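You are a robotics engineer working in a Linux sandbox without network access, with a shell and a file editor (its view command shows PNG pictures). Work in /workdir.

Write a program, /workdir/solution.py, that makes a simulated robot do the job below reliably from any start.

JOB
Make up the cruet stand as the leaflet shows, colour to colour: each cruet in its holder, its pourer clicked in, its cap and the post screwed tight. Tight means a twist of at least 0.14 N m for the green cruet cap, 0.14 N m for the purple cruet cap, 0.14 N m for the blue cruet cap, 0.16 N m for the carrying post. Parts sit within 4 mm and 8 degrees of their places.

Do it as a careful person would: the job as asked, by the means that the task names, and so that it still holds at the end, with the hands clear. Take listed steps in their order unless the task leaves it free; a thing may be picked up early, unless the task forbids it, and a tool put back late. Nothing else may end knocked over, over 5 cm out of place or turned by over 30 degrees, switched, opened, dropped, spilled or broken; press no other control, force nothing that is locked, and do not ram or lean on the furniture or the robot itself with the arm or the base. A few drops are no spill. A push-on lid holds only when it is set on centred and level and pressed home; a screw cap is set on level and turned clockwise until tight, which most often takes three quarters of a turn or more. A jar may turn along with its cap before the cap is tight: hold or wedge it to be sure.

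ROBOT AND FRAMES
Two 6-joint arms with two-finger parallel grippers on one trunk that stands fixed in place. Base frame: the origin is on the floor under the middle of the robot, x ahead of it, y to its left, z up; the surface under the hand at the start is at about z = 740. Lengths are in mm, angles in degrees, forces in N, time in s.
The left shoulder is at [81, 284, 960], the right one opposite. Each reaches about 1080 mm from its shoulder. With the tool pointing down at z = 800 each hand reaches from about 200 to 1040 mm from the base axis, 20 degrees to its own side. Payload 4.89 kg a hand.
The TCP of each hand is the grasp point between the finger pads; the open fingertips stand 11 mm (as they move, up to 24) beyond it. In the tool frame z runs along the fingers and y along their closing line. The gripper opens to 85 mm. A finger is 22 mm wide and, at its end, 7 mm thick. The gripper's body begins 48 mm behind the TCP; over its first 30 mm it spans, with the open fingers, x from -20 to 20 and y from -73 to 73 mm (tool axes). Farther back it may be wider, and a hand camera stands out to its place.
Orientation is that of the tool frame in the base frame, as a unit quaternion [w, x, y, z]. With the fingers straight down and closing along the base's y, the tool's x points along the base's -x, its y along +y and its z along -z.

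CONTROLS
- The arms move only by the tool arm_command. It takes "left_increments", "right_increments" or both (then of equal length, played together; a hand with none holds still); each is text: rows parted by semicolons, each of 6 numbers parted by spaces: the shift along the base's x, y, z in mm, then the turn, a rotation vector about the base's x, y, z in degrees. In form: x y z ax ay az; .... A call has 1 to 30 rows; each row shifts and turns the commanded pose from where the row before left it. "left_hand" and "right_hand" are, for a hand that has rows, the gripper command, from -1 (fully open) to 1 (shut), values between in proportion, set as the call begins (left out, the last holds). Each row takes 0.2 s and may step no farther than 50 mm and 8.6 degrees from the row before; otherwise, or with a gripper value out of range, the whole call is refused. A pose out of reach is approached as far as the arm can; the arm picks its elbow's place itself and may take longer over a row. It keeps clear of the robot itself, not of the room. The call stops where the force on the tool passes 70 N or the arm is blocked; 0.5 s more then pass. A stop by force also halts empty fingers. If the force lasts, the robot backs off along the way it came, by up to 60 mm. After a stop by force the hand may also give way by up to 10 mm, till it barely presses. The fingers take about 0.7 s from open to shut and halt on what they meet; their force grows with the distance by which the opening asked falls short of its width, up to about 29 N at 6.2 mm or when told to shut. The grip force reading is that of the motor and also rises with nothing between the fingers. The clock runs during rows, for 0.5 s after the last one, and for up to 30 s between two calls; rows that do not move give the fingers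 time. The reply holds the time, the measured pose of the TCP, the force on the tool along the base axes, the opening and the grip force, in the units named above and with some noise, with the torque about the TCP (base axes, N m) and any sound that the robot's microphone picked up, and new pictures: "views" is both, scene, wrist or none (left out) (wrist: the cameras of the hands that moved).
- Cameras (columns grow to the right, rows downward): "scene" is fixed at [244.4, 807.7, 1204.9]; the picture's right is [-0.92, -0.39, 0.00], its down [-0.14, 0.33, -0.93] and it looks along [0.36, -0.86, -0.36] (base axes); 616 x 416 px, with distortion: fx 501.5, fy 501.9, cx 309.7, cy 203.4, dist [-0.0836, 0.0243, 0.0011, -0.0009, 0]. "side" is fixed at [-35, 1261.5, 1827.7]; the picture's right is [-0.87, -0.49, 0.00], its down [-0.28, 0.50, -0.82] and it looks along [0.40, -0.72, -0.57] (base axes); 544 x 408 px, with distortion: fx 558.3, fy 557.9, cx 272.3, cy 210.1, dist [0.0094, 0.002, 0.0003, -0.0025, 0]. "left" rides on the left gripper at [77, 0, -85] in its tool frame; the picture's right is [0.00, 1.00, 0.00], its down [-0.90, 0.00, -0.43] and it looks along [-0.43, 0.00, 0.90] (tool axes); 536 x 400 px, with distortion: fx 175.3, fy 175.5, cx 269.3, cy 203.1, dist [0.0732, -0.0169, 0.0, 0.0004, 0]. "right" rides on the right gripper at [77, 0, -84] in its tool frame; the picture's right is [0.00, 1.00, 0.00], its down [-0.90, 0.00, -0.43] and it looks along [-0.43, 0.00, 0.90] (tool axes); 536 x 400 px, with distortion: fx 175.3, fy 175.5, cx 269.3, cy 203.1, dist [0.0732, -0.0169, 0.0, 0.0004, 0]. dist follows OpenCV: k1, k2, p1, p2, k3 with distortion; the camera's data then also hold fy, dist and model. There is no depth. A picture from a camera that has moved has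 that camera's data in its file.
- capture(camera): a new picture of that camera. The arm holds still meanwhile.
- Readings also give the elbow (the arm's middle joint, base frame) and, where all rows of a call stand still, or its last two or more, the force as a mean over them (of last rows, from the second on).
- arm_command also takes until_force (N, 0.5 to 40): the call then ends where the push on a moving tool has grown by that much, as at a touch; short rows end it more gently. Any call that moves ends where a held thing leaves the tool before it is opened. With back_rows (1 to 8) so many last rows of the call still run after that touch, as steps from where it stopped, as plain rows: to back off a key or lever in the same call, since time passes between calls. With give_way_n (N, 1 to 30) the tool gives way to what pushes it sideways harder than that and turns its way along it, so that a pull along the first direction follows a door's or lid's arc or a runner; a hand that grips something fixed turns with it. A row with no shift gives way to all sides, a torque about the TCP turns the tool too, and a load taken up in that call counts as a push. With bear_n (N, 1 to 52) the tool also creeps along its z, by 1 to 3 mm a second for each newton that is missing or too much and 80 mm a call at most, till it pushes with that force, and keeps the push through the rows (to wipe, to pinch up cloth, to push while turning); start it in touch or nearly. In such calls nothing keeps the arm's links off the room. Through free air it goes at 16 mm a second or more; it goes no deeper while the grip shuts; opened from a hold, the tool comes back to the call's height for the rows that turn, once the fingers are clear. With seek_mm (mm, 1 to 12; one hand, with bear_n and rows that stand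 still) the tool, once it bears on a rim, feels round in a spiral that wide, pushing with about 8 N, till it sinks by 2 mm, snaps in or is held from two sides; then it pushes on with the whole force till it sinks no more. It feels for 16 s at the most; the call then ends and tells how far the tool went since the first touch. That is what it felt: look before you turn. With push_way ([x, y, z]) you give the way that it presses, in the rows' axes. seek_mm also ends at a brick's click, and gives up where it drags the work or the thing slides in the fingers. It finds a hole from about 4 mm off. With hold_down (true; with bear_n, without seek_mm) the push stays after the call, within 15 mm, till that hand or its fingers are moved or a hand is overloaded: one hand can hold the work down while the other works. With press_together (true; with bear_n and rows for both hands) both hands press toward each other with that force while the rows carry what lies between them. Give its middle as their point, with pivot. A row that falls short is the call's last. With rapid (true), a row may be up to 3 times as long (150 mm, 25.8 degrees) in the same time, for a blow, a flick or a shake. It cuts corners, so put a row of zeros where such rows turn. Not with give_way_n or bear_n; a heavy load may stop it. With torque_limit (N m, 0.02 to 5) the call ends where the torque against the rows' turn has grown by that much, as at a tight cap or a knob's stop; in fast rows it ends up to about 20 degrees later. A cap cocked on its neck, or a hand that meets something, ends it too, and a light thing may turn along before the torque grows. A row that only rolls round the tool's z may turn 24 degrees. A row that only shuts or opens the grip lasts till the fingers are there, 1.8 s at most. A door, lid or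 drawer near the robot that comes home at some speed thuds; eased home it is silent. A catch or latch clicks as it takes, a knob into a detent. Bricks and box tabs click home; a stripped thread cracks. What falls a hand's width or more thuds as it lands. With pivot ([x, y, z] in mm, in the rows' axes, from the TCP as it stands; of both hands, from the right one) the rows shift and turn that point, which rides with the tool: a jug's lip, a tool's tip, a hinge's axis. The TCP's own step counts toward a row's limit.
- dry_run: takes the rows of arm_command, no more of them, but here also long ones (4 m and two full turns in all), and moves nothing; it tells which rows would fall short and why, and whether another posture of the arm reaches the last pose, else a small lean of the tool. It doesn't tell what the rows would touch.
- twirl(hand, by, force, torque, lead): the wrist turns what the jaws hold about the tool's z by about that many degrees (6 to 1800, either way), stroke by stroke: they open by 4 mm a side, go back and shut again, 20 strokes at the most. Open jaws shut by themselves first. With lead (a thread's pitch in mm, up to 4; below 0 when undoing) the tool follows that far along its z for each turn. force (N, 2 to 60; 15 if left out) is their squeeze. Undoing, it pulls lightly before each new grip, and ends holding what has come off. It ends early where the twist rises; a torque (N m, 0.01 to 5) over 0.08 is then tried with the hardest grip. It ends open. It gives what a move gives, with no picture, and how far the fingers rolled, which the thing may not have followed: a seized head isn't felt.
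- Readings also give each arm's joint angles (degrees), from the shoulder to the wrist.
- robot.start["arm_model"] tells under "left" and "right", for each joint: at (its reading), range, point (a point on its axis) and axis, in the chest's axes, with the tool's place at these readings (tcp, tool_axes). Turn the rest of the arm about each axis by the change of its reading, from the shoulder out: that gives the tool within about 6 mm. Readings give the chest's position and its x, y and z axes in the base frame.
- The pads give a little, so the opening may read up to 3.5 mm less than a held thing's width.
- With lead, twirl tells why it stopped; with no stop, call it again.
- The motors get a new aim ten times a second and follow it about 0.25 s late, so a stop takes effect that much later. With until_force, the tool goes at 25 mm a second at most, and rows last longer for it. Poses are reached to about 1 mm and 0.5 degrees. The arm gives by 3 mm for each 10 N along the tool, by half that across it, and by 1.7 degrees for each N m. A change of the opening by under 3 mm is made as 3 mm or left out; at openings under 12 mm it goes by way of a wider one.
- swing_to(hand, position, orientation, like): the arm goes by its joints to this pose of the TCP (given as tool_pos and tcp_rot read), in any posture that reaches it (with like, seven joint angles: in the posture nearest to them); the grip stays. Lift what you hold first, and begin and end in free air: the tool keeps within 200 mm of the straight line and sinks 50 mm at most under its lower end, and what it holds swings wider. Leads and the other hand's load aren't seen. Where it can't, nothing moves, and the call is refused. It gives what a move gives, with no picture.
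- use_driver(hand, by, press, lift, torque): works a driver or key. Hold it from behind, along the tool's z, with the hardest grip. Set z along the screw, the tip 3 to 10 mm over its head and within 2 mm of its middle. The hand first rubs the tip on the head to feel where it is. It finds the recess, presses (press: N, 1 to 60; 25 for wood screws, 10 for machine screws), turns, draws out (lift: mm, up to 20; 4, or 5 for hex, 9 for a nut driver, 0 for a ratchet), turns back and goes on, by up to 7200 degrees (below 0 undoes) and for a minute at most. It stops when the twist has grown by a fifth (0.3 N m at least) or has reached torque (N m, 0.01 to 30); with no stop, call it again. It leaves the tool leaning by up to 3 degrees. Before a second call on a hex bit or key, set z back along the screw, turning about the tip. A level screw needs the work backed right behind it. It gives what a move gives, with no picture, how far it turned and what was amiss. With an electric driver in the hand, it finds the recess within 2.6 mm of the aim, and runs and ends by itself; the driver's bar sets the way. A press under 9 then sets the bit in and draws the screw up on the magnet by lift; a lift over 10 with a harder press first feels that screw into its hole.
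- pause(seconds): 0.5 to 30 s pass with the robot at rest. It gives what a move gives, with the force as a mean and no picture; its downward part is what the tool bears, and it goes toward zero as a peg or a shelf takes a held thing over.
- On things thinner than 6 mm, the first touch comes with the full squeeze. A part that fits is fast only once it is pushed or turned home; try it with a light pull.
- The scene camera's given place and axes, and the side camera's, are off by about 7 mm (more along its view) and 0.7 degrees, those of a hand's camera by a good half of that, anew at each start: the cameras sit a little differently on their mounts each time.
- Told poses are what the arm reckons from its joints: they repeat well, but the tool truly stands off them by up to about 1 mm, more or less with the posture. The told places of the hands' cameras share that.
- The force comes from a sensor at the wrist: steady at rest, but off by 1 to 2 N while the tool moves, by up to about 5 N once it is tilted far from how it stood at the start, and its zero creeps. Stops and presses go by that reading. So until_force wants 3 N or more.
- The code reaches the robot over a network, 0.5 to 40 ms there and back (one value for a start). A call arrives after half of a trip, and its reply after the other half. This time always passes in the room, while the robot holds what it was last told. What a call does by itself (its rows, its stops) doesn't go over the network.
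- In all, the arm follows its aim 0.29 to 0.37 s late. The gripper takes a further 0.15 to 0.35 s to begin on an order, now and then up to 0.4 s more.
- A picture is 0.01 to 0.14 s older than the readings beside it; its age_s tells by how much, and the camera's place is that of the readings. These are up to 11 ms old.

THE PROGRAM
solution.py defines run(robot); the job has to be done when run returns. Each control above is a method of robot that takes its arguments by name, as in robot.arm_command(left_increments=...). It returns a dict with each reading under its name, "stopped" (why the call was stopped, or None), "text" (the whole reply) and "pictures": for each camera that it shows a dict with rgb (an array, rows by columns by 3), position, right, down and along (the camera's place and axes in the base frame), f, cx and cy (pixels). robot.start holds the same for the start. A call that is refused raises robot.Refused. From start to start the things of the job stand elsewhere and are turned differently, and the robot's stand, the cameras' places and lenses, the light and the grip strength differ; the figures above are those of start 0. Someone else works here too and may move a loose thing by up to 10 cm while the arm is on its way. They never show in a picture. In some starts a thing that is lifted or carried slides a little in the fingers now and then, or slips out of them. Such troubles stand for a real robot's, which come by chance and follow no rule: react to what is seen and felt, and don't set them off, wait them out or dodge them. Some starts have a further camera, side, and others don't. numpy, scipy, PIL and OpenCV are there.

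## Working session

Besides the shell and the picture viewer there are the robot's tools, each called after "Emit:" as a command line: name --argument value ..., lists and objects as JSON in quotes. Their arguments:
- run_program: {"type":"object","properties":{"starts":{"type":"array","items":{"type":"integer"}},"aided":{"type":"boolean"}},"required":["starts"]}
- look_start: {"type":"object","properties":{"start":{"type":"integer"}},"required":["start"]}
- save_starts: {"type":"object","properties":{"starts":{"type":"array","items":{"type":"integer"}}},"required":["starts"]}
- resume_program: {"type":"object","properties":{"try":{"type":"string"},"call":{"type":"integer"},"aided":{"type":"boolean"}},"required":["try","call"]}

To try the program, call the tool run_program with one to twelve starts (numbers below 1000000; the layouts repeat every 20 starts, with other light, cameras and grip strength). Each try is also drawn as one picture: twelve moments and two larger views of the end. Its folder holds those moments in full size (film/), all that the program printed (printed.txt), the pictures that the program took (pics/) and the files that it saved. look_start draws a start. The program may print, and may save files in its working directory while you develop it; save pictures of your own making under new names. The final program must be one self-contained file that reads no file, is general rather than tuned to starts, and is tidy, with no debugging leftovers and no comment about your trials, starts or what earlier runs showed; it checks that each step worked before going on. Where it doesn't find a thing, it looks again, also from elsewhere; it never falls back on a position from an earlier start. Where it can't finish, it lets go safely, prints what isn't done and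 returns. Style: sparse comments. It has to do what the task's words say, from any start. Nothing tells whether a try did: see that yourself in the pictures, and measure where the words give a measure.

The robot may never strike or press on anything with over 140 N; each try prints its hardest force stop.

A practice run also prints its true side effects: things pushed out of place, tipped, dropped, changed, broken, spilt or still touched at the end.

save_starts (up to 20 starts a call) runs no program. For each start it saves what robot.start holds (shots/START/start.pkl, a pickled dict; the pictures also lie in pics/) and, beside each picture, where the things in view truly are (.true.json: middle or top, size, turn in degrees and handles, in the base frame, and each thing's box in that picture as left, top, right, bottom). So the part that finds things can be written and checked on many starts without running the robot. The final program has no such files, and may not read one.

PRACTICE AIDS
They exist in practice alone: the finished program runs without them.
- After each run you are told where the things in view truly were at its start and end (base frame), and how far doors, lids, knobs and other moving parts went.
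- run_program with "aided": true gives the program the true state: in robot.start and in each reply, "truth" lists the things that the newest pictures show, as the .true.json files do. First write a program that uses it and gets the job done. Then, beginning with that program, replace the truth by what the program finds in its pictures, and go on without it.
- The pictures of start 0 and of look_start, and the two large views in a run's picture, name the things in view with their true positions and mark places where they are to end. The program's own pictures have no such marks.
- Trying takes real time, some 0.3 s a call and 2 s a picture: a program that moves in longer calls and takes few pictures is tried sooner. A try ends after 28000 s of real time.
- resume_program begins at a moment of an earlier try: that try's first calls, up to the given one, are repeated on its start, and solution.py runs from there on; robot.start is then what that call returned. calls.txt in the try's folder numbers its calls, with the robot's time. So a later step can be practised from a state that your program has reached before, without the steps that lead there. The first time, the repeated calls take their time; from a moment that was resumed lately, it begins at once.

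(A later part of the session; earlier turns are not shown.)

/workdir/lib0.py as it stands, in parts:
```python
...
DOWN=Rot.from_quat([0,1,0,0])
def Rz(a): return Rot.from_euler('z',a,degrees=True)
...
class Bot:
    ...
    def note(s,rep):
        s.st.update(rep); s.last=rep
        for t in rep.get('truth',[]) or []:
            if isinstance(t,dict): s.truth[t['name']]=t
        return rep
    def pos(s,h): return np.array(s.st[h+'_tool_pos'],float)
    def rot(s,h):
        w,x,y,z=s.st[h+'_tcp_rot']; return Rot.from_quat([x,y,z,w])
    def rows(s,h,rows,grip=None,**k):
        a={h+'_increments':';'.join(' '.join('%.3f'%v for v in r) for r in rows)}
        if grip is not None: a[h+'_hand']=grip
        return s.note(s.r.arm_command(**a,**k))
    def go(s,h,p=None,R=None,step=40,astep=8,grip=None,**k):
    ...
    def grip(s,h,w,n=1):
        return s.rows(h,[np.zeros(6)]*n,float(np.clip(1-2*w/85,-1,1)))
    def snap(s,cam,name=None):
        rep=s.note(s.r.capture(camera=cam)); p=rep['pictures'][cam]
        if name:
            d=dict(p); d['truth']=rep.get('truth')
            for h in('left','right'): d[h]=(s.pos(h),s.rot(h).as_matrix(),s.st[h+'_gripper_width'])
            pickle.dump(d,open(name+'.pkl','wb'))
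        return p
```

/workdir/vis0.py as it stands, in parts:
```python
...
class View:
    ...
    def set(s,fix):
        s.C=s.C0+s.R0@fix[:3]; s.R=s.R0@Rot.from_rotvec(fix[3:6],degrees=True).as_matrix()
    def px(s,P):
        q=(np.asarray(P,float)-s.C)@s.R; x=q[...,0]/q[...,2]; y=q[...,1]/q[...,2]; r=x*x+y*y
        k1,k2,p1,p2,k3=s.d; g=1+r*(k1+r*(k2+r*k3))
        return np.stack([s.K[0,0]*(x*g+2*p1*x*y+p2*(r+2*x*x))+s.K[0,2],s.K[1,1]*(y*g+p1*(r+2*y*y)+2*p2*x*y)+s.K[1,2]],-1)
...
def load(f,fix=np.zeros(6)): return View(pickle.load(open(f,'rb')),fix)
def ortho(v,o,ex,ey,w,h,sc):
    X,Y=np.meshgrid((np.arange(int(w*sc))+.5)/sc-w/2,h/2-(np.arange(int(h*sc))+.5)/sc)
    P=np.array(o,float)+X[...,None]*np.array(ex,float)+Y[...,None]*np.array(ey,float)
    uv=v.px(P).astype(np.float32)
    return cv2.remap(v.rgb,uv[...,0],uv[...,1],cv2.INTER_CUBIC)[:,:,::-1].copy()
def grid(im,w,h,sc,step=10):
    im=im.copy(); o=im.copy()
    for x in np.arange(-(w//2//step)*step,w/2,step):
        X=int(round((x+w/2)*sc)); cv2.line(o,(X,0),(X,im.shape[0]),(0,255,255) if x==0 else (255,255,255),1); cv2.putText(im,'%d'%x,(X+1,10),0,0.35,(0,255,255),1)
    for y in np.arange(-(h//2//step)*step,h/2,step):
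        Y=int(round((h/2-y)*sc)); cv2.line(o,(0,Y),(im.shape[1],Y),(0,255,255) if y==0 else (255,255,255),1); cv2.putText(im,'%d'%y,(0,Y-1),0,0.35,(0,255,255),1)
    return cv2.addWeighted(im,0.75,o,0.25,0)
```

View /workdir/v/a.png

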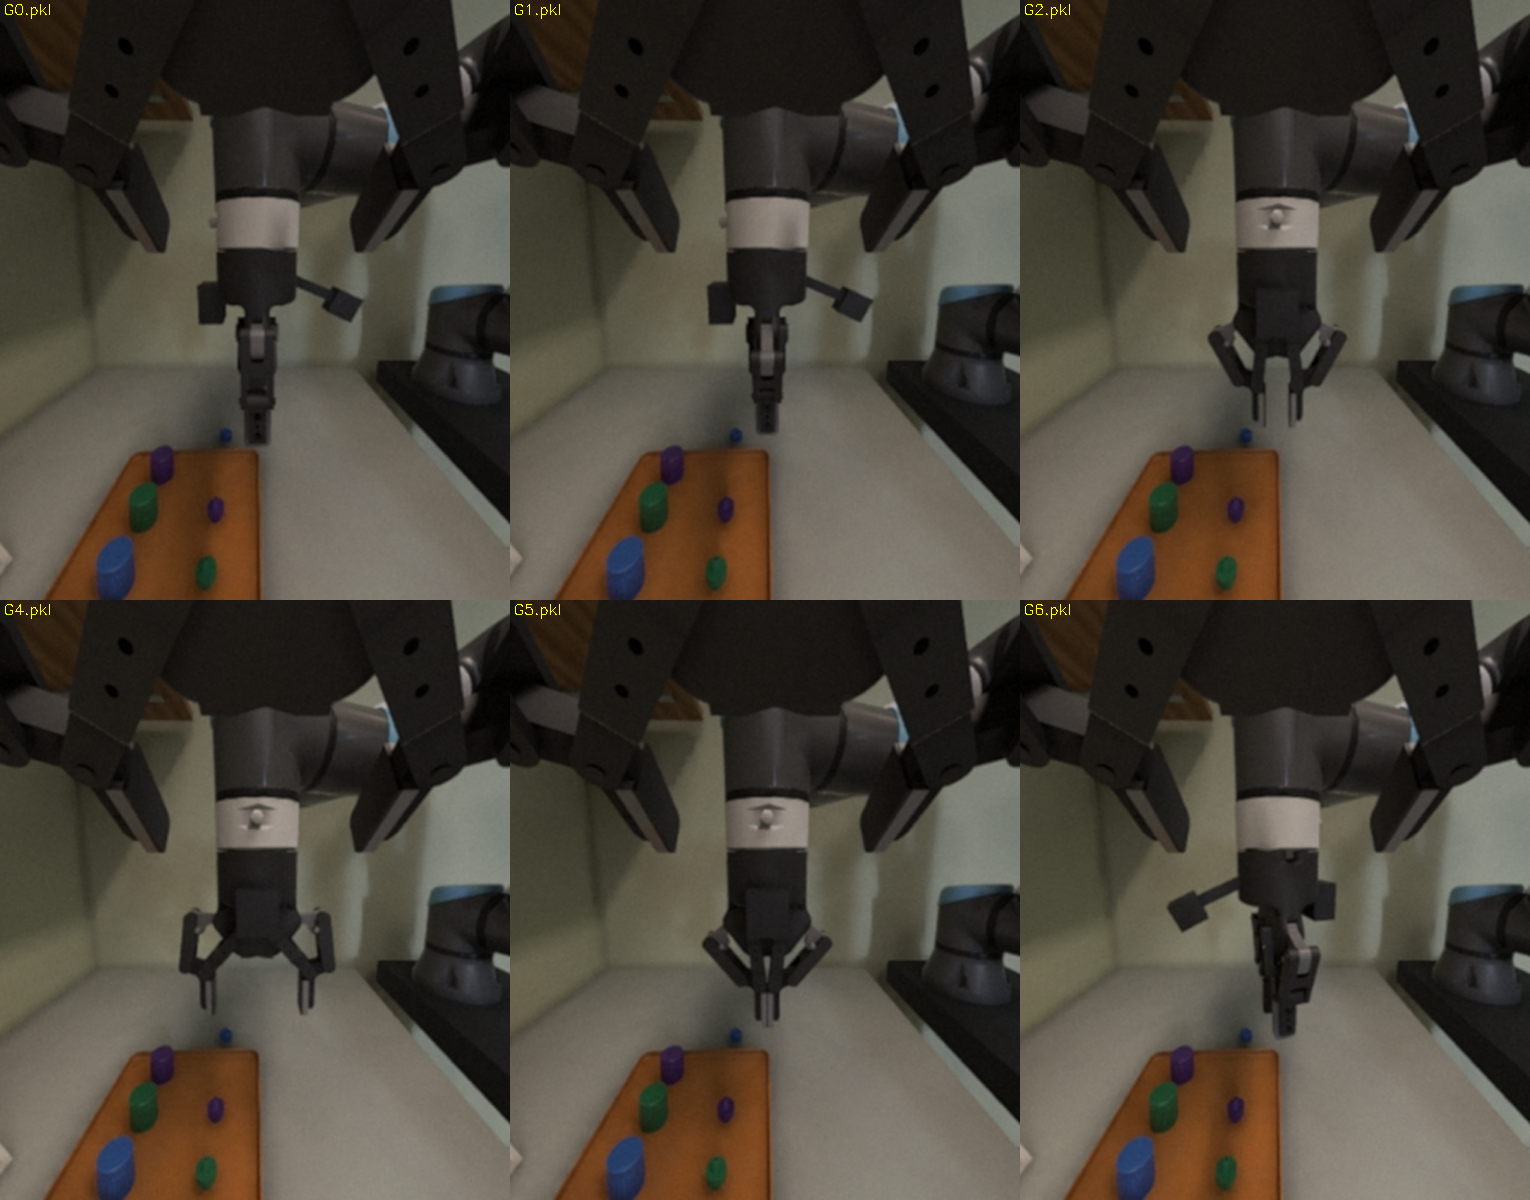

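```bash
cd /workdir; sed -i "s/d\[h\]=(s.pos(h)/d[h+'_hand']=(s.pos(h)/" lib0.py; python3 -c "
import glob,pickle,numpy as np
for f in glob.glob('runs/00[23]*/*.pkl'):
    d=pickle.load(open(f,'rb'))
    d['right_hand']=d['right']; d['left_hand']=d.pop('left'); d['right']=np.cross(d['down'],d['along']); pickle.dump(d,open(f,'wb'))
from vis0 import *
R='runs/003_start0/'
a=np.radians(-96+90); ex=np.array([np.sin(a),-np.cos(a),0]); ey=np.array([np.cos(a),np.sin(a),0])
ims=[grid(ortho(load(R+n+'.pkl'),[647,73,776],ex,ey,220,220,4),220,220,4) for n in ('Rs2','Rs4')]
cv2.imwrite('v/a.png',np.hstack(ims))
"
```

```text
(no output)
```

View /workdir/v/a.png

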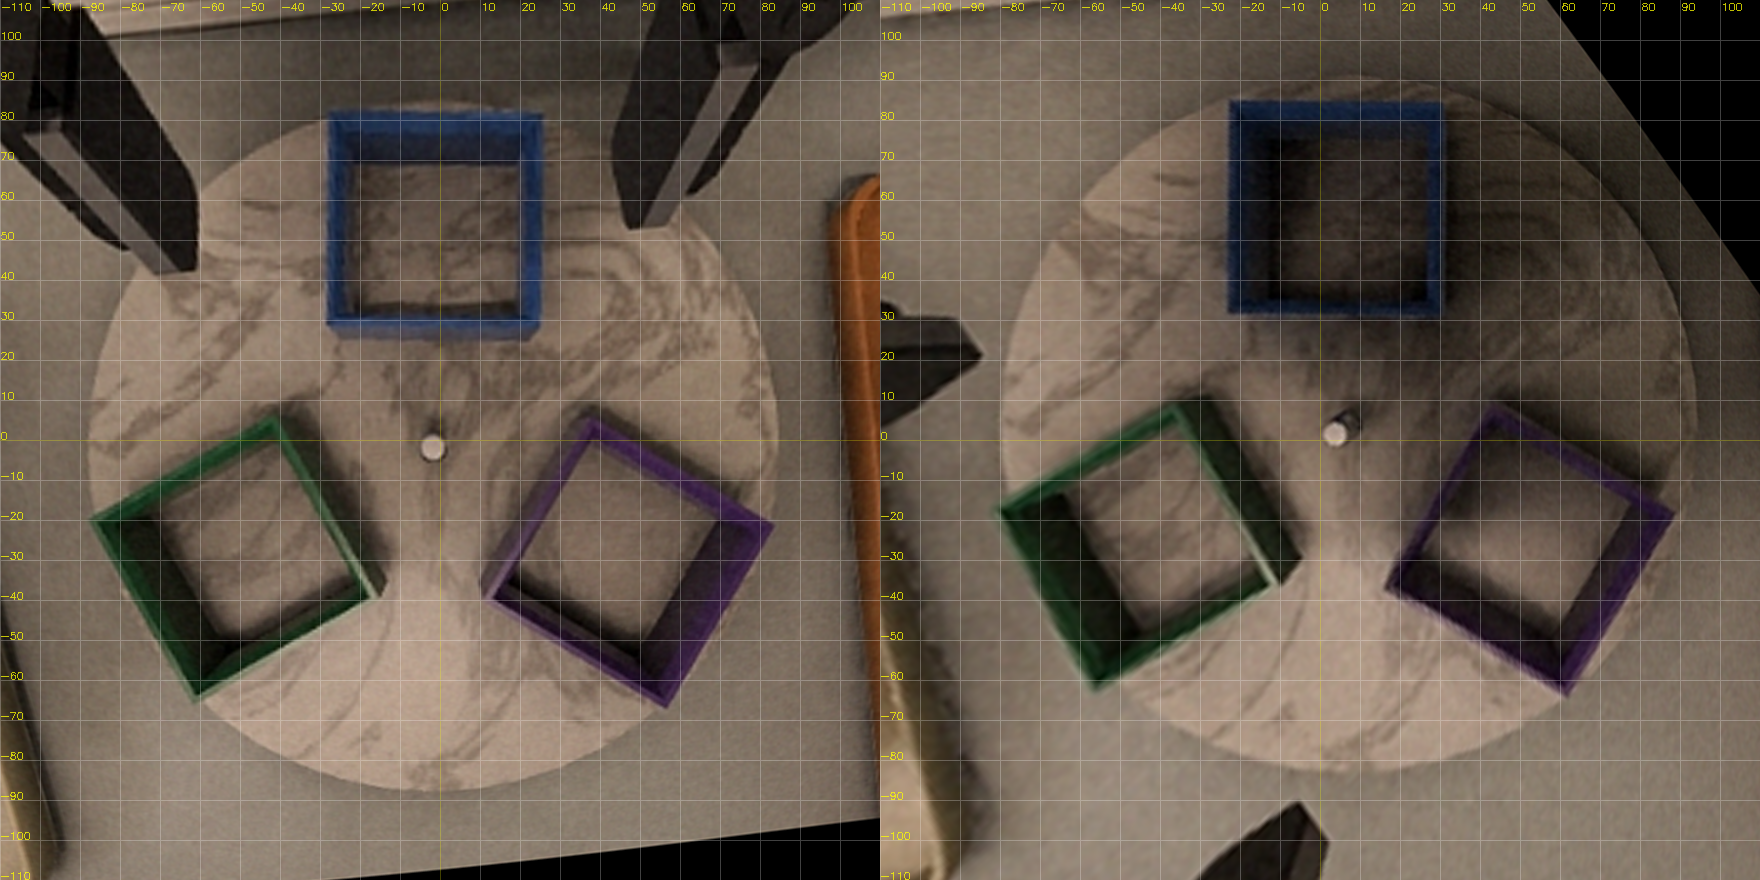

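```bash
cd /workdir; cat > vis1.py <<'E'
from vis0 import *
from scipy.ndimage import map_coordinates
HUE={'blue':217,'green':140,'purple':272}
def prep(v):
    im=v.rgb.astype(np.float32); top=im[:240].reshape(-1,3)
    m=top[(top.min(1)>50)]; sat=(m.max(1)-m.min(1))/m.max(1); m=m[sat<np.percentile(sat,40)]
    g=np.median(m,0); v.im=im*(g.mean()/g); v.g=g
    hsv=cv2.cvtColor(cv2.GaussianBlur(v.im,(0,0),0.7)/255,cv2.COLOR_RGB2HSV); v.hsv=hsv
    v.m={}
    for c,h in HUE.items():
        dh=np.abs((hsv[...,0]-h+180)%360-180)
        v.m[c]=np.clip((40-dh)/15,0,1)*np.clip((hsv[...,1]-0.15)/0.25,0,1)*np.clip(hsv[...,2]*255/20-0.5,0,1)
    return v
def box(x0,x1,y0,y1,z0,z1): return np.array([[x,y,z] for x in(x0,x1) for y in(y0,y1) for z in(z0,z1)],float)
A=np.linspace(0,2*np.pi,32,endpoint=False)
def lathe(*rz): return np.vstack([np.c_[r*np.cos(A),r*np.sin(A),z+0*A] for r,z in rz])
def outline(parts,v,step=2.0):
    H=[];o=0
    for P in parts:
        q=(P-v.C)@v.R; q=q[:,:2]/q[:,2:]*v.K[0,0]
        i=cv2.convexHull(q.astype(np.float32),returnPoints=False).ravel(); H.append((i+o,q[i])); o+=len(P)
    I,J,T,N,Q,K=[],[],[],[],[],[]
    for k,(i,q) in enumerate(H):
        e=np.roll(q,-1,0)-q; L=np.linalg.norm(e,axis=1); cs=np.r_[0,np.cumsum(L)]
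        s=np.arange(step/2,cs[-1],step); a=np.searchsorted(cs,s)-1; t=(s-cs[a])/L[a]
        n=np.c_[e[a,1],-e[a,0]]/L[a,None]; p=q[a]+e[a]*t[:,None]
        if np.mean(np.sum(n*(p-q.mean(0)),1))<0: n=-n
        keep=np.ones(len(s),bool)
        for k2,(_,q2) in enumerate(H):
            if k2==k: continue
            e2=np.roll(q2,-1,0)-q2; n2=np.c_[e2[:,1],-e2[:,0]]/np.linalg.norm(e2,axis=1)[:,None]
            if np.mean(np.sum(n2*(q2-q2.mean(0)),1))<0: n2=-n2
            for d in(0.3,2.0): keep&=(((p+d*n)@n2.T)-np.sum(n2*q2,1)).max(1)>0
        I.append(i[a][keep]);J.append(np.roll(i,-1)[a][keep]);T.append(t[keep]);N.append(n[keep])
    return map(np.concatenate,(I,J,T,N))
def measure(v,m,uv,n,reach):
    t=np.arange(-reach-2,reach+2.01,0.5); p=uv[:,None]+n[:,None]*t[None,:,None]
    X,Y=p[...,0].astype(np.float32),p[...,1].astype(np.float32)
    im=cv2.remap(v.im,X,Y,cv2.INTER_CUBIC); mm=cv2.remap(m.astype(np.float32),X,Y,cv2.INTER_LINEAR)
    g=np.linalg.norm(im[:,6:-2]-im[:,2:-6],axis=2)
    s=np.clip(mm[:,:-8].clip(0,1)*.5+mm[:,1:-7]*.5-mm[:,8:],0,1)
    k=np.argmax(g*s,1); r=np.arange(len(uv)); ok=s[r,k]>0.3
    for _ in range(2):
        k=k.clip(1,g.shape[1]-2); k=k+np.argmax(np.stack([g[r,k-1],g[r,k],g[r,k+1]],1),1)-1
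    k=k.clip(1,g.shape[1]-2)
    a,b,c=g[r,k-1],g[r,k],g[r,k+1]; off=t[4:-4][k]+0.5*np.clip(0.5*(a-c)/np.minimum(a-2*b+c,-1e-6),-1,1)
    h,w=m.shape; ok&=(uv[:,0]>4)&(uv[:,1]>4)&(uv[:,0]<w-5)&(uv[:,1]<h-5)
    return off,ok
def fit(model,x,views,setv=None,reaches=(8,5,3,2,2),dbg=None):
    # model(x)-> list of (colour, parts)
    for reach in reaches:
        if setv: setv(x)
        M=model(x); S=[]
        for v in views:
            for gi,(c,parts) in enumerate(M):
                I,J,T,N=outline(parts,v); V=np.vstack(parts)
                uv=v.px(V[I]+(V[J]-V[I])*T[:,None]); off,ok=measure(v,v.m[c],uv,N,reach)
                S.append((v,gi,I[ok],J[ok],T[ok],N[ok],(uv+N*off[:,None])[ok],len(ok)))
        def res(x):
            if setv: setv(x)
            Vs=[np.vstack(p) for c,p in model(x)]
            return np.concatenate([np.sum((v.px(Vs[g][I]+(Vs[g][J]-Vs[g][I])*T[:,None])-E)*N,1) for v,g,I,J,T,N,E,_ in S])
        r=least_squares(res,x,loss='cauchy',f_scale=reach/5,x_scale='jac',diff_step=None); x=r.x
    if setv: setv(x)
    return x,r.fun,S
def draw(v,M,sc=4,pad=20):
    pts=[]
    for c,parts in M:
        I,J,T,N=outline(parts,v,1.0); V=np.vstack(parts); pts.append(v.px(V[I]+(V[J]-V[I])*T[:,None]))
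    pts=np.vstack(pts); x0,y0=np.maximum(pts.min(0).astype(int)-pad,0); x1,y1=pts.max(0).astype(int)+pad
    im=cv2.resize(np.clip(v.rgb[y0:y1,x0:x1,::-1]*1.5,0,255).astype(np.uint8),None,fx=sc,fy=sc,interpolation=cv2.INTER_CUBIC)
    for p in pts: cv2.circle(im,tuple(np.round((p-[x0,y0]+.5)*sc-.5).astype(int)),0,(0,255,255),-1)
    return im
def tile(ims,cols,out):
    H=max(i.shape[0] for i in ims); W=max(i.shape[1] for i in ims)
    ims=[cv2.copyMakeBorder(i,0,H-i.shape[0],0,W-i.shape[1],0) for i in ims]
    while len(ims)%cols: ims.append(ims[0]*0)
    cv2.imwrite(out,np.vstack([np.hstack(ims[i:i+cols]) for i in range(0,len(ims),cols)]))
def rz(a): a=np.radians(a); return np.array([[np.cos(a),-np.sin(a),0],[np.sin(a),np.cos(a),0],[0,0,1]])
E
cat > m1.py <<'E'
from vis1 import *
np.set_printoptions(precision=2,suppress=True,linewidth=160)
R='runs/003_start0/'
def model(x):
    X,Y,Z,yaw,ro,ri,rad,h=x[:8]; out=[]
    for c,a in(('blue',0),('green',120),('purple',240)):
        w=[box(-ro,ro,ri,ro,-h,0),box(-ro,ro,-ro,-ri,-h,0),box(ri,ro,-ro,ro,-h,0),box(-ro,-ri,-ro,ro,-h,0)]
        out.append((c,[(p+[rad,0,0])@rz(yaw+a).T+[X,Y,Z] for p in w]))
    return out
for H in 'RL':
    vs=[prep(load(R+H+'s%d.pkl'%i)) for i in range(9)]
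    def setv(x):
        for v in vs: v.set(x[8:])
    x=np.r_[647,73,776,-6,26.5,24,57,20,np.zeros(6)]
    x,r,S=fit(model,x,vs,setv,(8,5,3,2,2,2))
    print(H,x,np.median(abs(r)),len(r),vs[0].g)
    np.save('fix%s.npy'%H,x[8:])
    for v in vs:
        y,r,_=fit(lambda y:model(np.r_[y,x[4:]]),x[:4],[v],None,(2,2)); print('  ',y,np.median(abs(r)).round(2))
    if H=='R': tile([draw(vs[i],model(x),4) for i in(1,4)],2,'v/a.png')
E
time python3 m1.py
```

```text
R [648.08  73.06 775.07  -6.11  26.92  23.76  57.66  20.3   -1.92   2.49   0.06  -0.04   0.04  -0.42] 0.3127714132419101 4545 [142. 128. 113.]
   [648.28  73.25 774.97  -6.04] 0.22
   [648.07  73.17 775.23  -6.07] 0.22
   [648.03  73.09 774.98  -6.16] 0.35
   [648.17  72.96 775.02  -6.07] 0.32
   [648.06  73.1  775.14  -6.1 ] 0.36
   [647.92  72.96 774.6   -6.04] 0.28
   [647.84  72.75 775.24  -6.13] 0.24
   [648.2   72.92 774.93  -6.21] 0.26
   [648.05  73.37 775.15  -6.13] 0.26
L [648.06  72.46 774.53  -6.16  26.71  23.83  57.61  20.26   1.96   1.28  -2.54  -0.06   0.04  -0.03] 0.38685902754597895 4512 [149. 142. 131.]
   [648.09  72.47 774.49  -6.17] 0.19
   [647.77  72.35 774.9   -6.24] 0.27
   [648.11  72.58 774.49  -6.18] 0.48
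   [648.09  72.31 774.41  -6.29] 0.44
   [647.91  72.46 774.42  -6.11] 0.43
   [648.14  72.33 774.1   -6.09] 0.34
   [647.81  72.61 775.37  -6.15] 0.25
   [648.33  72.4  773.55  -5.94] 0.27
   [648.33  73.14 772.06  -6.45] 0.42
real	0m3.365s
user	0m5.430s
sys	0m0.160s
```

View /workdir/v/a.png

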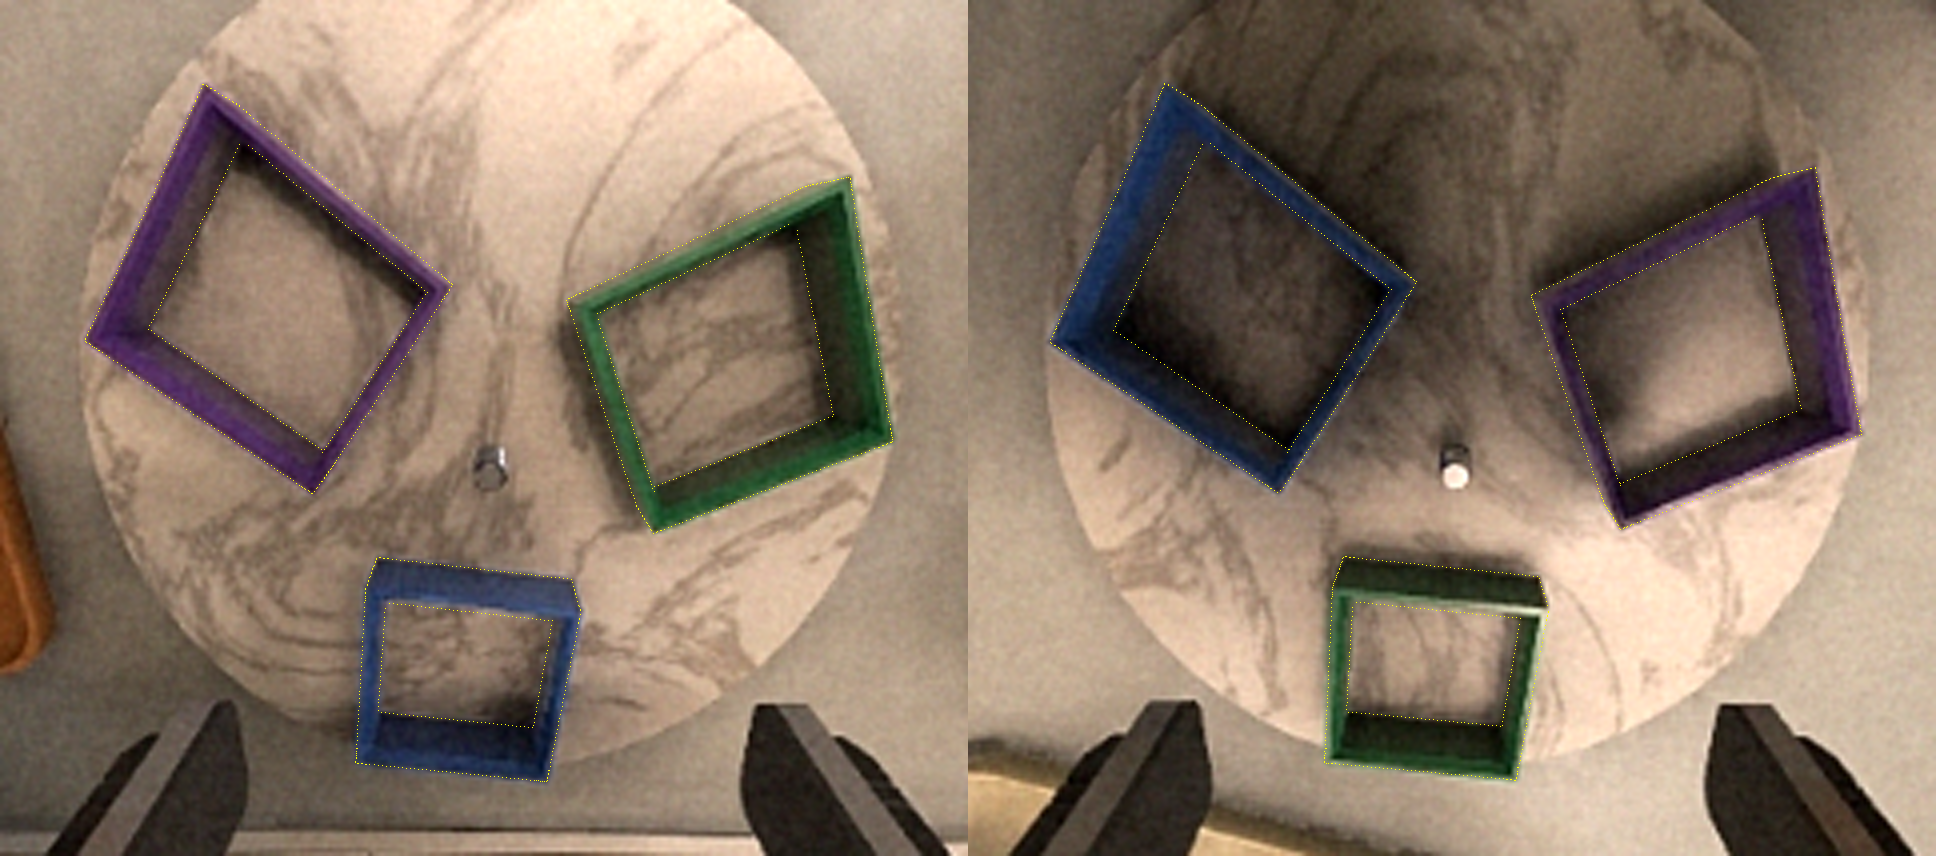

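```bash
cd /workdir; cat > m2.py <<'E'
from vis1 import *
R='runs/003_start0/'; fL=np.load('fixL.npy'); fR=np.load('fixR.npy')
def side(n,fix,c,w,h,sc,off=0,yaw=None,step=10,R=R):
    v=load(R+n+'.pkl',fix); c=np.array(c,float)
    d=c-v.C; a=np.arctan2(d[1],d[0]) if yaw is None else np.radians(yaw)
    f=np.array([np.cos(a),np.sin(a),0]); ex=np.array([f[1],-f[0],0])
    return grid(np.clip(ortho(v,c-f*off,ex,[0,0,1],w,h,sc)*1.5,0,255).astype(np.uint8),w,h,sc,step)
if __name__=='__main__':
  tile([side('Lc2',fL,[569.5,268.6,804],70,130,7,22.5,9),side('Lc2',fL,[569.5,268.6,804],70,130,7,0,9),side('Lp2',fL,[655.5,389.5,844],60,220,4.1),side('G0',fL,[500.2,-99.3,1009.6],220,220,4.1,0,-90)],4,'v/a.png')
  tile([side('pourer2',fR,[555.5,-165,759],40,50,14,step=5,R='runs/002_start0/'),side('pourer2',fR,[650.5,-165,764],50,60,12,step=5,R='runs/002_start0/'),
     grid(np.clip(ortho(load(R+'Rb1.pkl',fR),[559.5,-314,751.5],rz(126)[:,0],rz(126)[:,1],40,40,14)*1.5,0,255).astype(np.uint8),40,40,14,5)],3,'v/b.png')
E
python3 m2.py; python3 -c "
from vis1 import *
tile([cv2.imread('v/a.png')[:,:980+246],cv2.imread('v/a.png')[:,1470:]],2,'v/a.png')"
```

```text
(no output)
```

View /workdir/v/a.png

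```text
read_image /workdir/v/a.png failed: ret.returncode=1, ret.stderr=b'convert: the picture is 4268x910 pixels; each side may be at most 4096\n'
```

View /workdir/v/b.png

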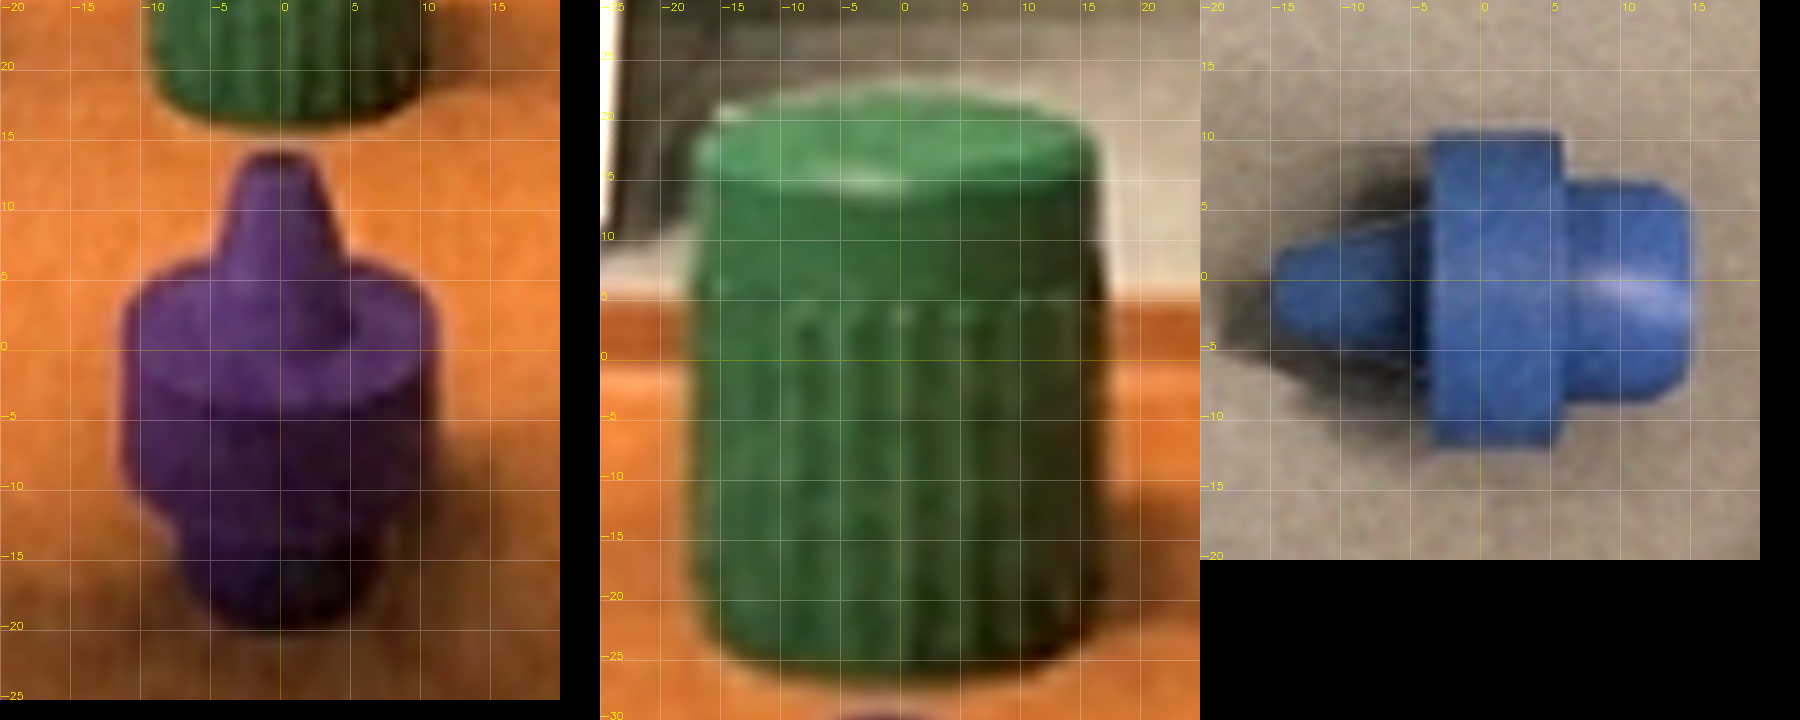

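```bash
cd /workdir; python3 -c "
from m2 import *
ims=[side('Lc2',fL,[569.5,268.6,804],60,130,7,22.5,9),side('Lc2',fL,[569.5,268.6,804],60,130,7,0,9),side('Lp2',fL,[655.5,389.5,844],60,220,4.1),side('G0',fL,[500.2,-99.3,1009.6],220,220,4.1,0,-90)]
cv2.imwrite('v/a.png',np.hstack([i[:900] for i in ims]))"
```

```text
(no output)
```

View /workdir/v/a.png

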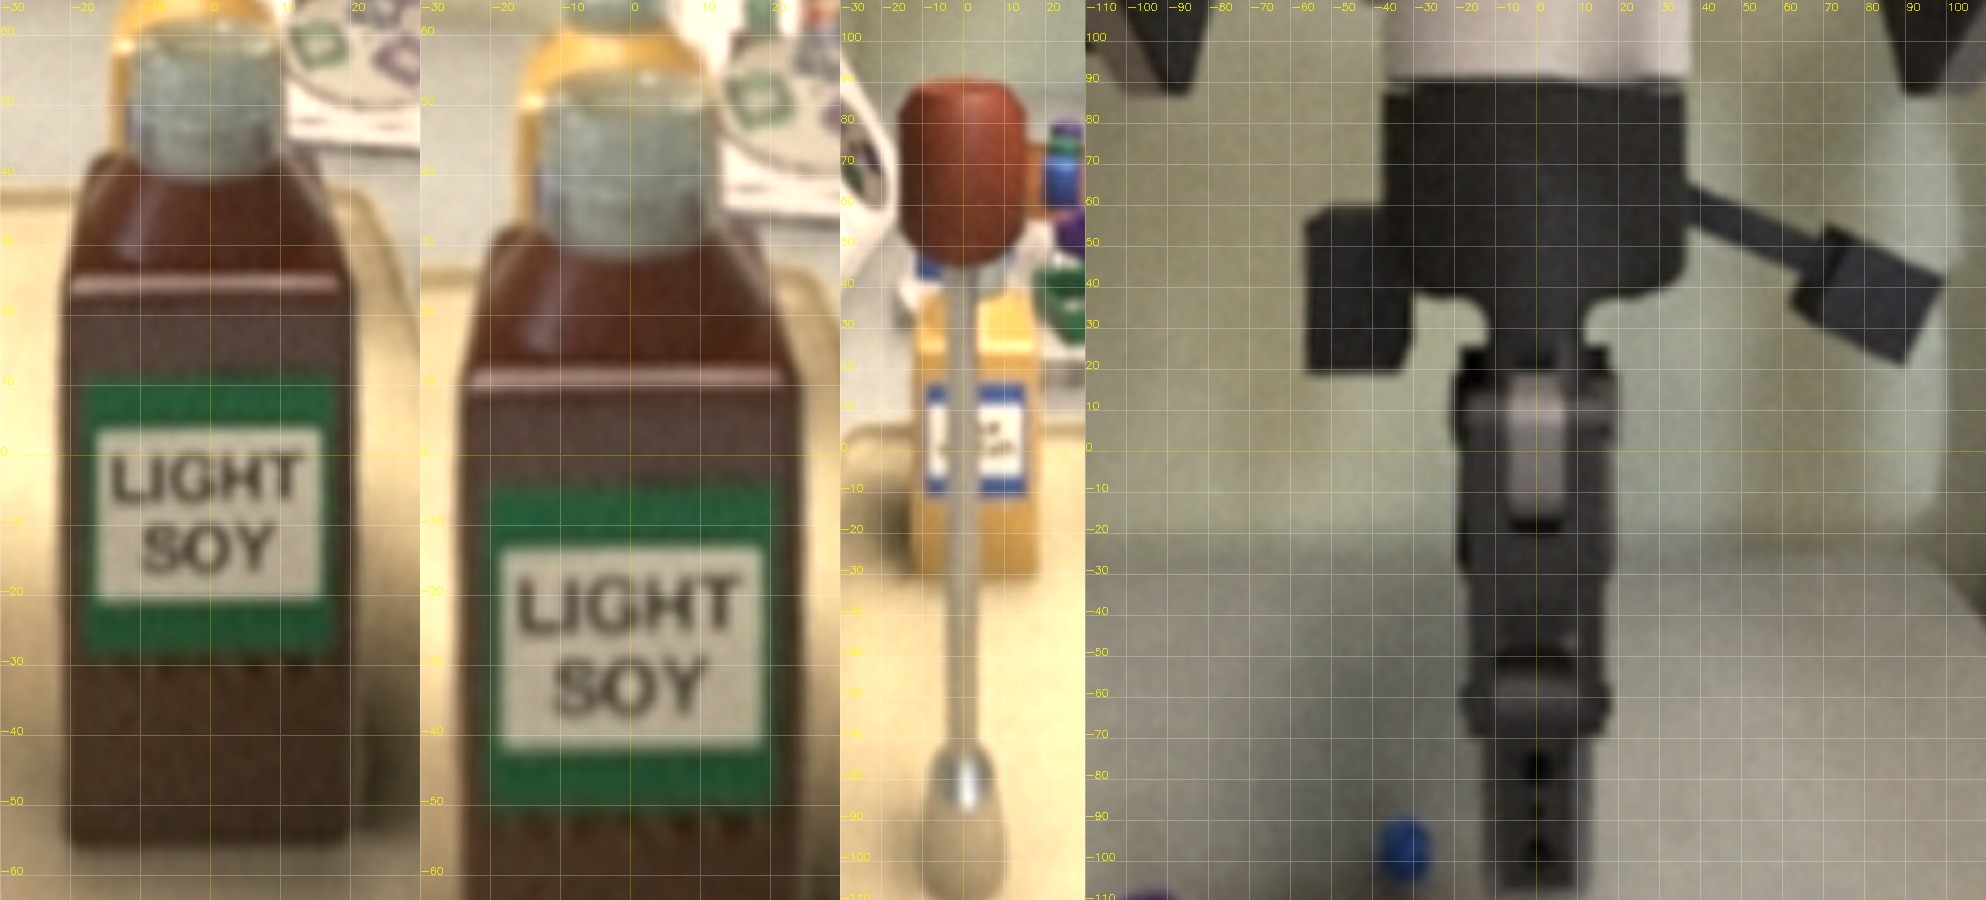

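```bash
cd /workdir; cat > m3.py <<'E'
from vis1 import *
np.set_printoptions(precision=2,suppress=True,linewidth=160)
R='runs/003_start0/'; fL=np.load('fixL.npy'); fR=np.load('fixR.npy')
vs=[prep(load(R+n+'.pkl',fL)) for n in 'Lc0 Lc1 Lc2 Lc3 Lc4 Lp0 Lp1 Lp2'.split()]
for v in vs:
    h,s,V=v.hsv[...,0],v.hsv[...,1],v.hsv[...,2]*255/v.g.mean()
    v.m['dark']=np.clip((0.75-V)/0.3,0,1)
    v.m['amber']=np.clip((s-0.42)/0.15,0,1)*(abs(h-38)<14)
    v.m['white']=np.clip((0.3-s)/0.15,0,1)*np.clip((V-0.3)/0.3,0,1)
    v.m['red']=np.clip((s-0.3)/0.2,0,1)*np.clip((22-abs((h-8+180)%360-180))/8,0,1)
def quad(x,w,z0,z1): return np.array([[x,-w,z0],[x,w,z0],[x,w,z1],[x,-w,z1]],float)
def fit2(model,x,views,reaches):
    for reach in reaches:
        S=[]
        for v in views:
            for gi,(c,parts) in enumerate(model(x,v)):
                if not parts: continue
                I,J,T,N=outline(parts,v); V=np.vstack(parts)
                uv=v.px(V[I]+(V[J]-V[I])*T[:,None]); off,ok=measure(v,v.m[c],uv,N,reach)
                S.append((v,gi,I[ok],J[ok],T[ok],N[ok],(uv+N*off[:,None])[ok]))
        x0=x.copy()
        def res(x):
            Vs={id(v):[np.vstack(p) if p else None for c,p in model(x,v,x0)] for v in views}
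            return np.concatenate([np.sum((v.px(Vs[id(v)][g][I]+(Vs[id(v)][g][J]-Vs[id(v)][g][I])*T[:,None])-E)*N,1) for v,g,I,J,T,N,E in S]+[(x-x0)*.1])
        r=least_squares(res,x,loss='cauchy',f_scale=reach/5); x=r.x
    return x,r.fun
def cruet(c,body):
  def m(x,v,x0=None):
    x0=x if x0 is None else x0
    X,Y,Z,yaw,hw,H,lw,z0,z1,z2,z3,ww,hc,rc,hl=x; T=lambda p,a=0:p@rz(yaw+a).T+[X,Y,Z]
    vis=[a for a in(0,90,180,270) if (lambda d:d@rz(x0[3]+a)[:,0]/np.linalg.norm(d))(v.C-(x0[:3]+rz(x0[3]+a)@[22,0,50]))>0.25]
    return [(body,[T(np.vstack([box(-hw,hw,-hw+2,hw-2,0,H),box(-hw+2,hw-2,-hw,hw,0,H)])),T(lathe((hw-1,H),(rc,hc)))]),(c,[T(quad(hl,lw,*z),a) for a in vis for z in((z0,z1),(z2,z3))]),('white',[T(quad(hl,ww,z1,z2),a) for a in vis])]
  return m
ims=[]
for c,body,p in(('green','dark',[569,269]),('purple','dark',[553,368]),('blue','amber',[668,286])):
    m=cruet(c,body); x,r=fit2(m,np.r_[p,744,9,22,81,19,28,36,61,69,17,95,13,22.3],vs,(4,3,2,2)); print(c,x,np.median(abs(r)))
    ims+=[draw(v,[g for g in m(x,v) if g[1]],5,8) for v in (vs[1],vs[3],vs[7])]
m=lambda x,v,x0=None:[('red',[lathe((x[3]-x[5],x[2]),(x[3],x[2]-x[5]),(x[3],x[2]-x[4]+x[6]),(x[3]-x[6],x[2]-x[4]))+[x[0],x[1],0]])]
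x,r=fit2(m,np.r_[655,390,934,16,40,4,4.],vs[3:4]+vs[5:],(4,3,2,2)); print(x,np.median(abs(r)))
tile(ims[:3]+ims[6:],6,'v/a.png')
E
time python3 m3.py
```

```text
green [569.96 269.06 745.95   9.6   21.51  79.95  18.1   29.32  36.72  61.7   69.06  16.07  92.25  12.35  22.58] 0.19350794841926955
purple [553.31 366.91 746.04   9.4   21.64  79.79  18.98  29.17  36.6   61.51  69.3   16.23  91.12  12.65  22.6 ] 0.22729750067461196
blue [667.86 285.78 745.34   9.34  21.61  80.54  17.59  30.71  37.56  62.45  69.58  15.98  85.74  17.    22.85] 0.1491850095189729
[655.65 389.87 932.44  15.4   40.04   4.53   6.32] 0.16151555148385688
real	0m3.829s
user	0m6.796s
sys	0m0.112s
```

View /workdir/v/a.png

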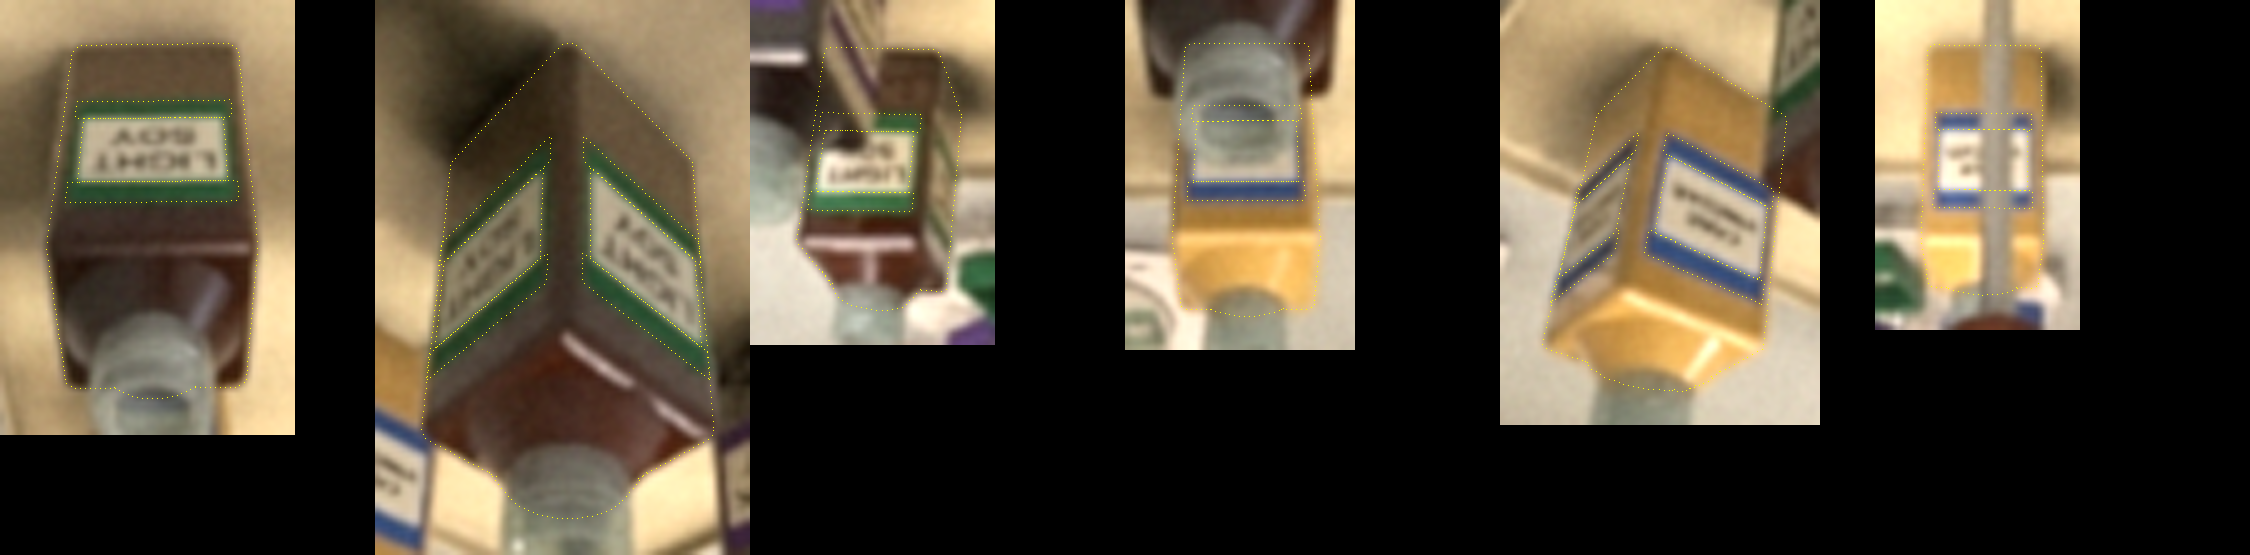

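```bash
cd /workdir; cat >> lib0.py <<'E'
def tip(w): return 24.3-57+np.sqrt(57**2-(w/2-5.4)**2)
def brief(b,h,tag=''):
    r=b.last; keys=('time_s','chest','joint angles','elbow','allow a turn')
    o='left' if h=='right' else 'right'
    print(tag,'|',' | '.join(l.replace(h+'_','') for l in r['text'].split('\n') if not any(k in l for k in keys) and not l.startswith(o)))
def fine(b,h,p,R,n=2):
    b.go(h,p,R); b.rows(h,[np.zeros(6)])
    for i in range(n):
        e=np.array(p)-b.pos(h); 
        if np.linalg.norm(e)<0.25: break
        b.go(h,p,R)
    print('   fine err',(np.array(p)-b.pos(h)).round(2),(R*b.rot(h).inv()).as_rotvec(degrees=True).round(2))
def wrap(a,p=360): return (a+p/2)%p-p/2
def holder(T,c):
    s=T['cruet stand']; a=s['yaw']+90+{'blue':0,'green':120,'purple':240}[c]
    return np.array(s['centre'][:2])+[0.7,0]+58*np.array([np.cos(np.radians(a)),np.sin(np.radians(a))]),a
Z=np.zeros(6)
E
cat > e3.py <<'E'
def run(robot):
    b=Bot(robot); T=dict(b.truth)
    b.go('right',[500,-400,1050],DOWN)
    h='left'
    for c,n in(('green','light soy cruet'),('blue','vinegar cruet'),('purple','dark soy cruet')):
        p=np.array(T[n]['centre'][:2])+[0.7,0]; yaw=wrap(T[n]['yaw'],90); R=Rz(yaw)*DOWN
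        b.go(h,[*p,980],R,grip=1-2*66/85); fine(b,h,[*p,822],R); b.snap(h,'pre_'+c)
        b.grip(h,0,1); brief(b,h,'gripped')
        b.go(h,[*p,880]); b.note(robot.pause(seconds=0.5)); brief(b,h,'lifted'); b.snap(h,'held_'+c)
        b.go(h,[*p,960])
        q,a=holder(T,c); R=Rz(wrap(a,90))*DOWN
        b.go(h,[*q,960],R); fine(b,h,[*q,822+32+6],R); b.snap(h,'over_'+c)
        b.rows(h,[[0,0,-4,0,0,0]]*9,until_force=5); brief(b,h,'down')
        b.grip(h,60,1); brief(b,h,'open')
        b.go(h,[*q,960])
    b.snap(h,'done_cruets')
    b.go(h,[450,350,1050],DOWN)
    h='right'
    for c in('green','purple'):
        p=np.array(T[c+' pourer']['centre'][:2])+[0.5,0]; R=DOWN
        b.go(h,[*p,900],R,grip=1-2*45/85); fine(b,h,[*p,754+24],R); b.snap(h,'ppre_'+c)
        b.grip(h,0,1); brief(b,h,'gripped')
        b.go(h,[*p,930]); b.snap(h,'pheld_'+c)
        q,a=holder(T,c)
        b.go(h,[*q,930],R); fine(b,h,[*q,868+34+4],R); b.snap(h,'pover_'+c)
        if c=='green':
            b.rows(h,[[0,0,-2,0,0,0]]*10,until_force=4); brief(b,h,'down')
            for f in(8,15,25,35,45):
                b.rows(h,[Z]*4,bear_n=f); brief(b,h,'bear %d'%f)
        else:
            b.go(h,[q[0]+2.5,q[1]+1.5,868+34+2],R)
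            b.rows(h,[Z]*2,bear_n=30,seek_mm=6); brief(b,h,'seek')
        b.snap(h,'pin_'+c)
        b.grip(h,45,1); brief(b,h,'open')
        b.go(h,[*q,930]); b.snap(h,'pdone_'+c)
    for c in('green',):
        p=np.array(T[c+' cruet cap']['centre'][:2])+[0.5,0]; R=DOWN
        b.go(h,[*p,930],R,grip=1-2*55/85); fine(b,h,[*p,784],R); b.snap(h,'cpre_'+c)
        b.grip(h,0,1); brief(b,h,'gripped')
        b.go(h,[*p,950]); b.snap(h,'cheld_'+c)
        q,a=holder(T,c)
        b.go(h,[*q,950],R); fine(b,h,[*q,890+40+3],R); b.snap(h,'cover_'+c)
        b.rows(h,[[0,0,-3,0,0,0]]*20,until_force=4); brief(b,h,'down')
        b.rows(h,[Z]*2,bear_n=6); brief(b,h,'bear')
        for i in range(3):
            b.note(robot.twirl(hand=h,by=360,force=20,torque=0.2,lead=3)); brief(b,h,'twirl')
        b.snap(h,'cin_'+c)
        b.go(h,[*q,950],grip=1-2*55/85); b.snap(h,'cdone_'+c)
E
cat lib0.py e3.py > solution.py
```

```text
(no output)
```

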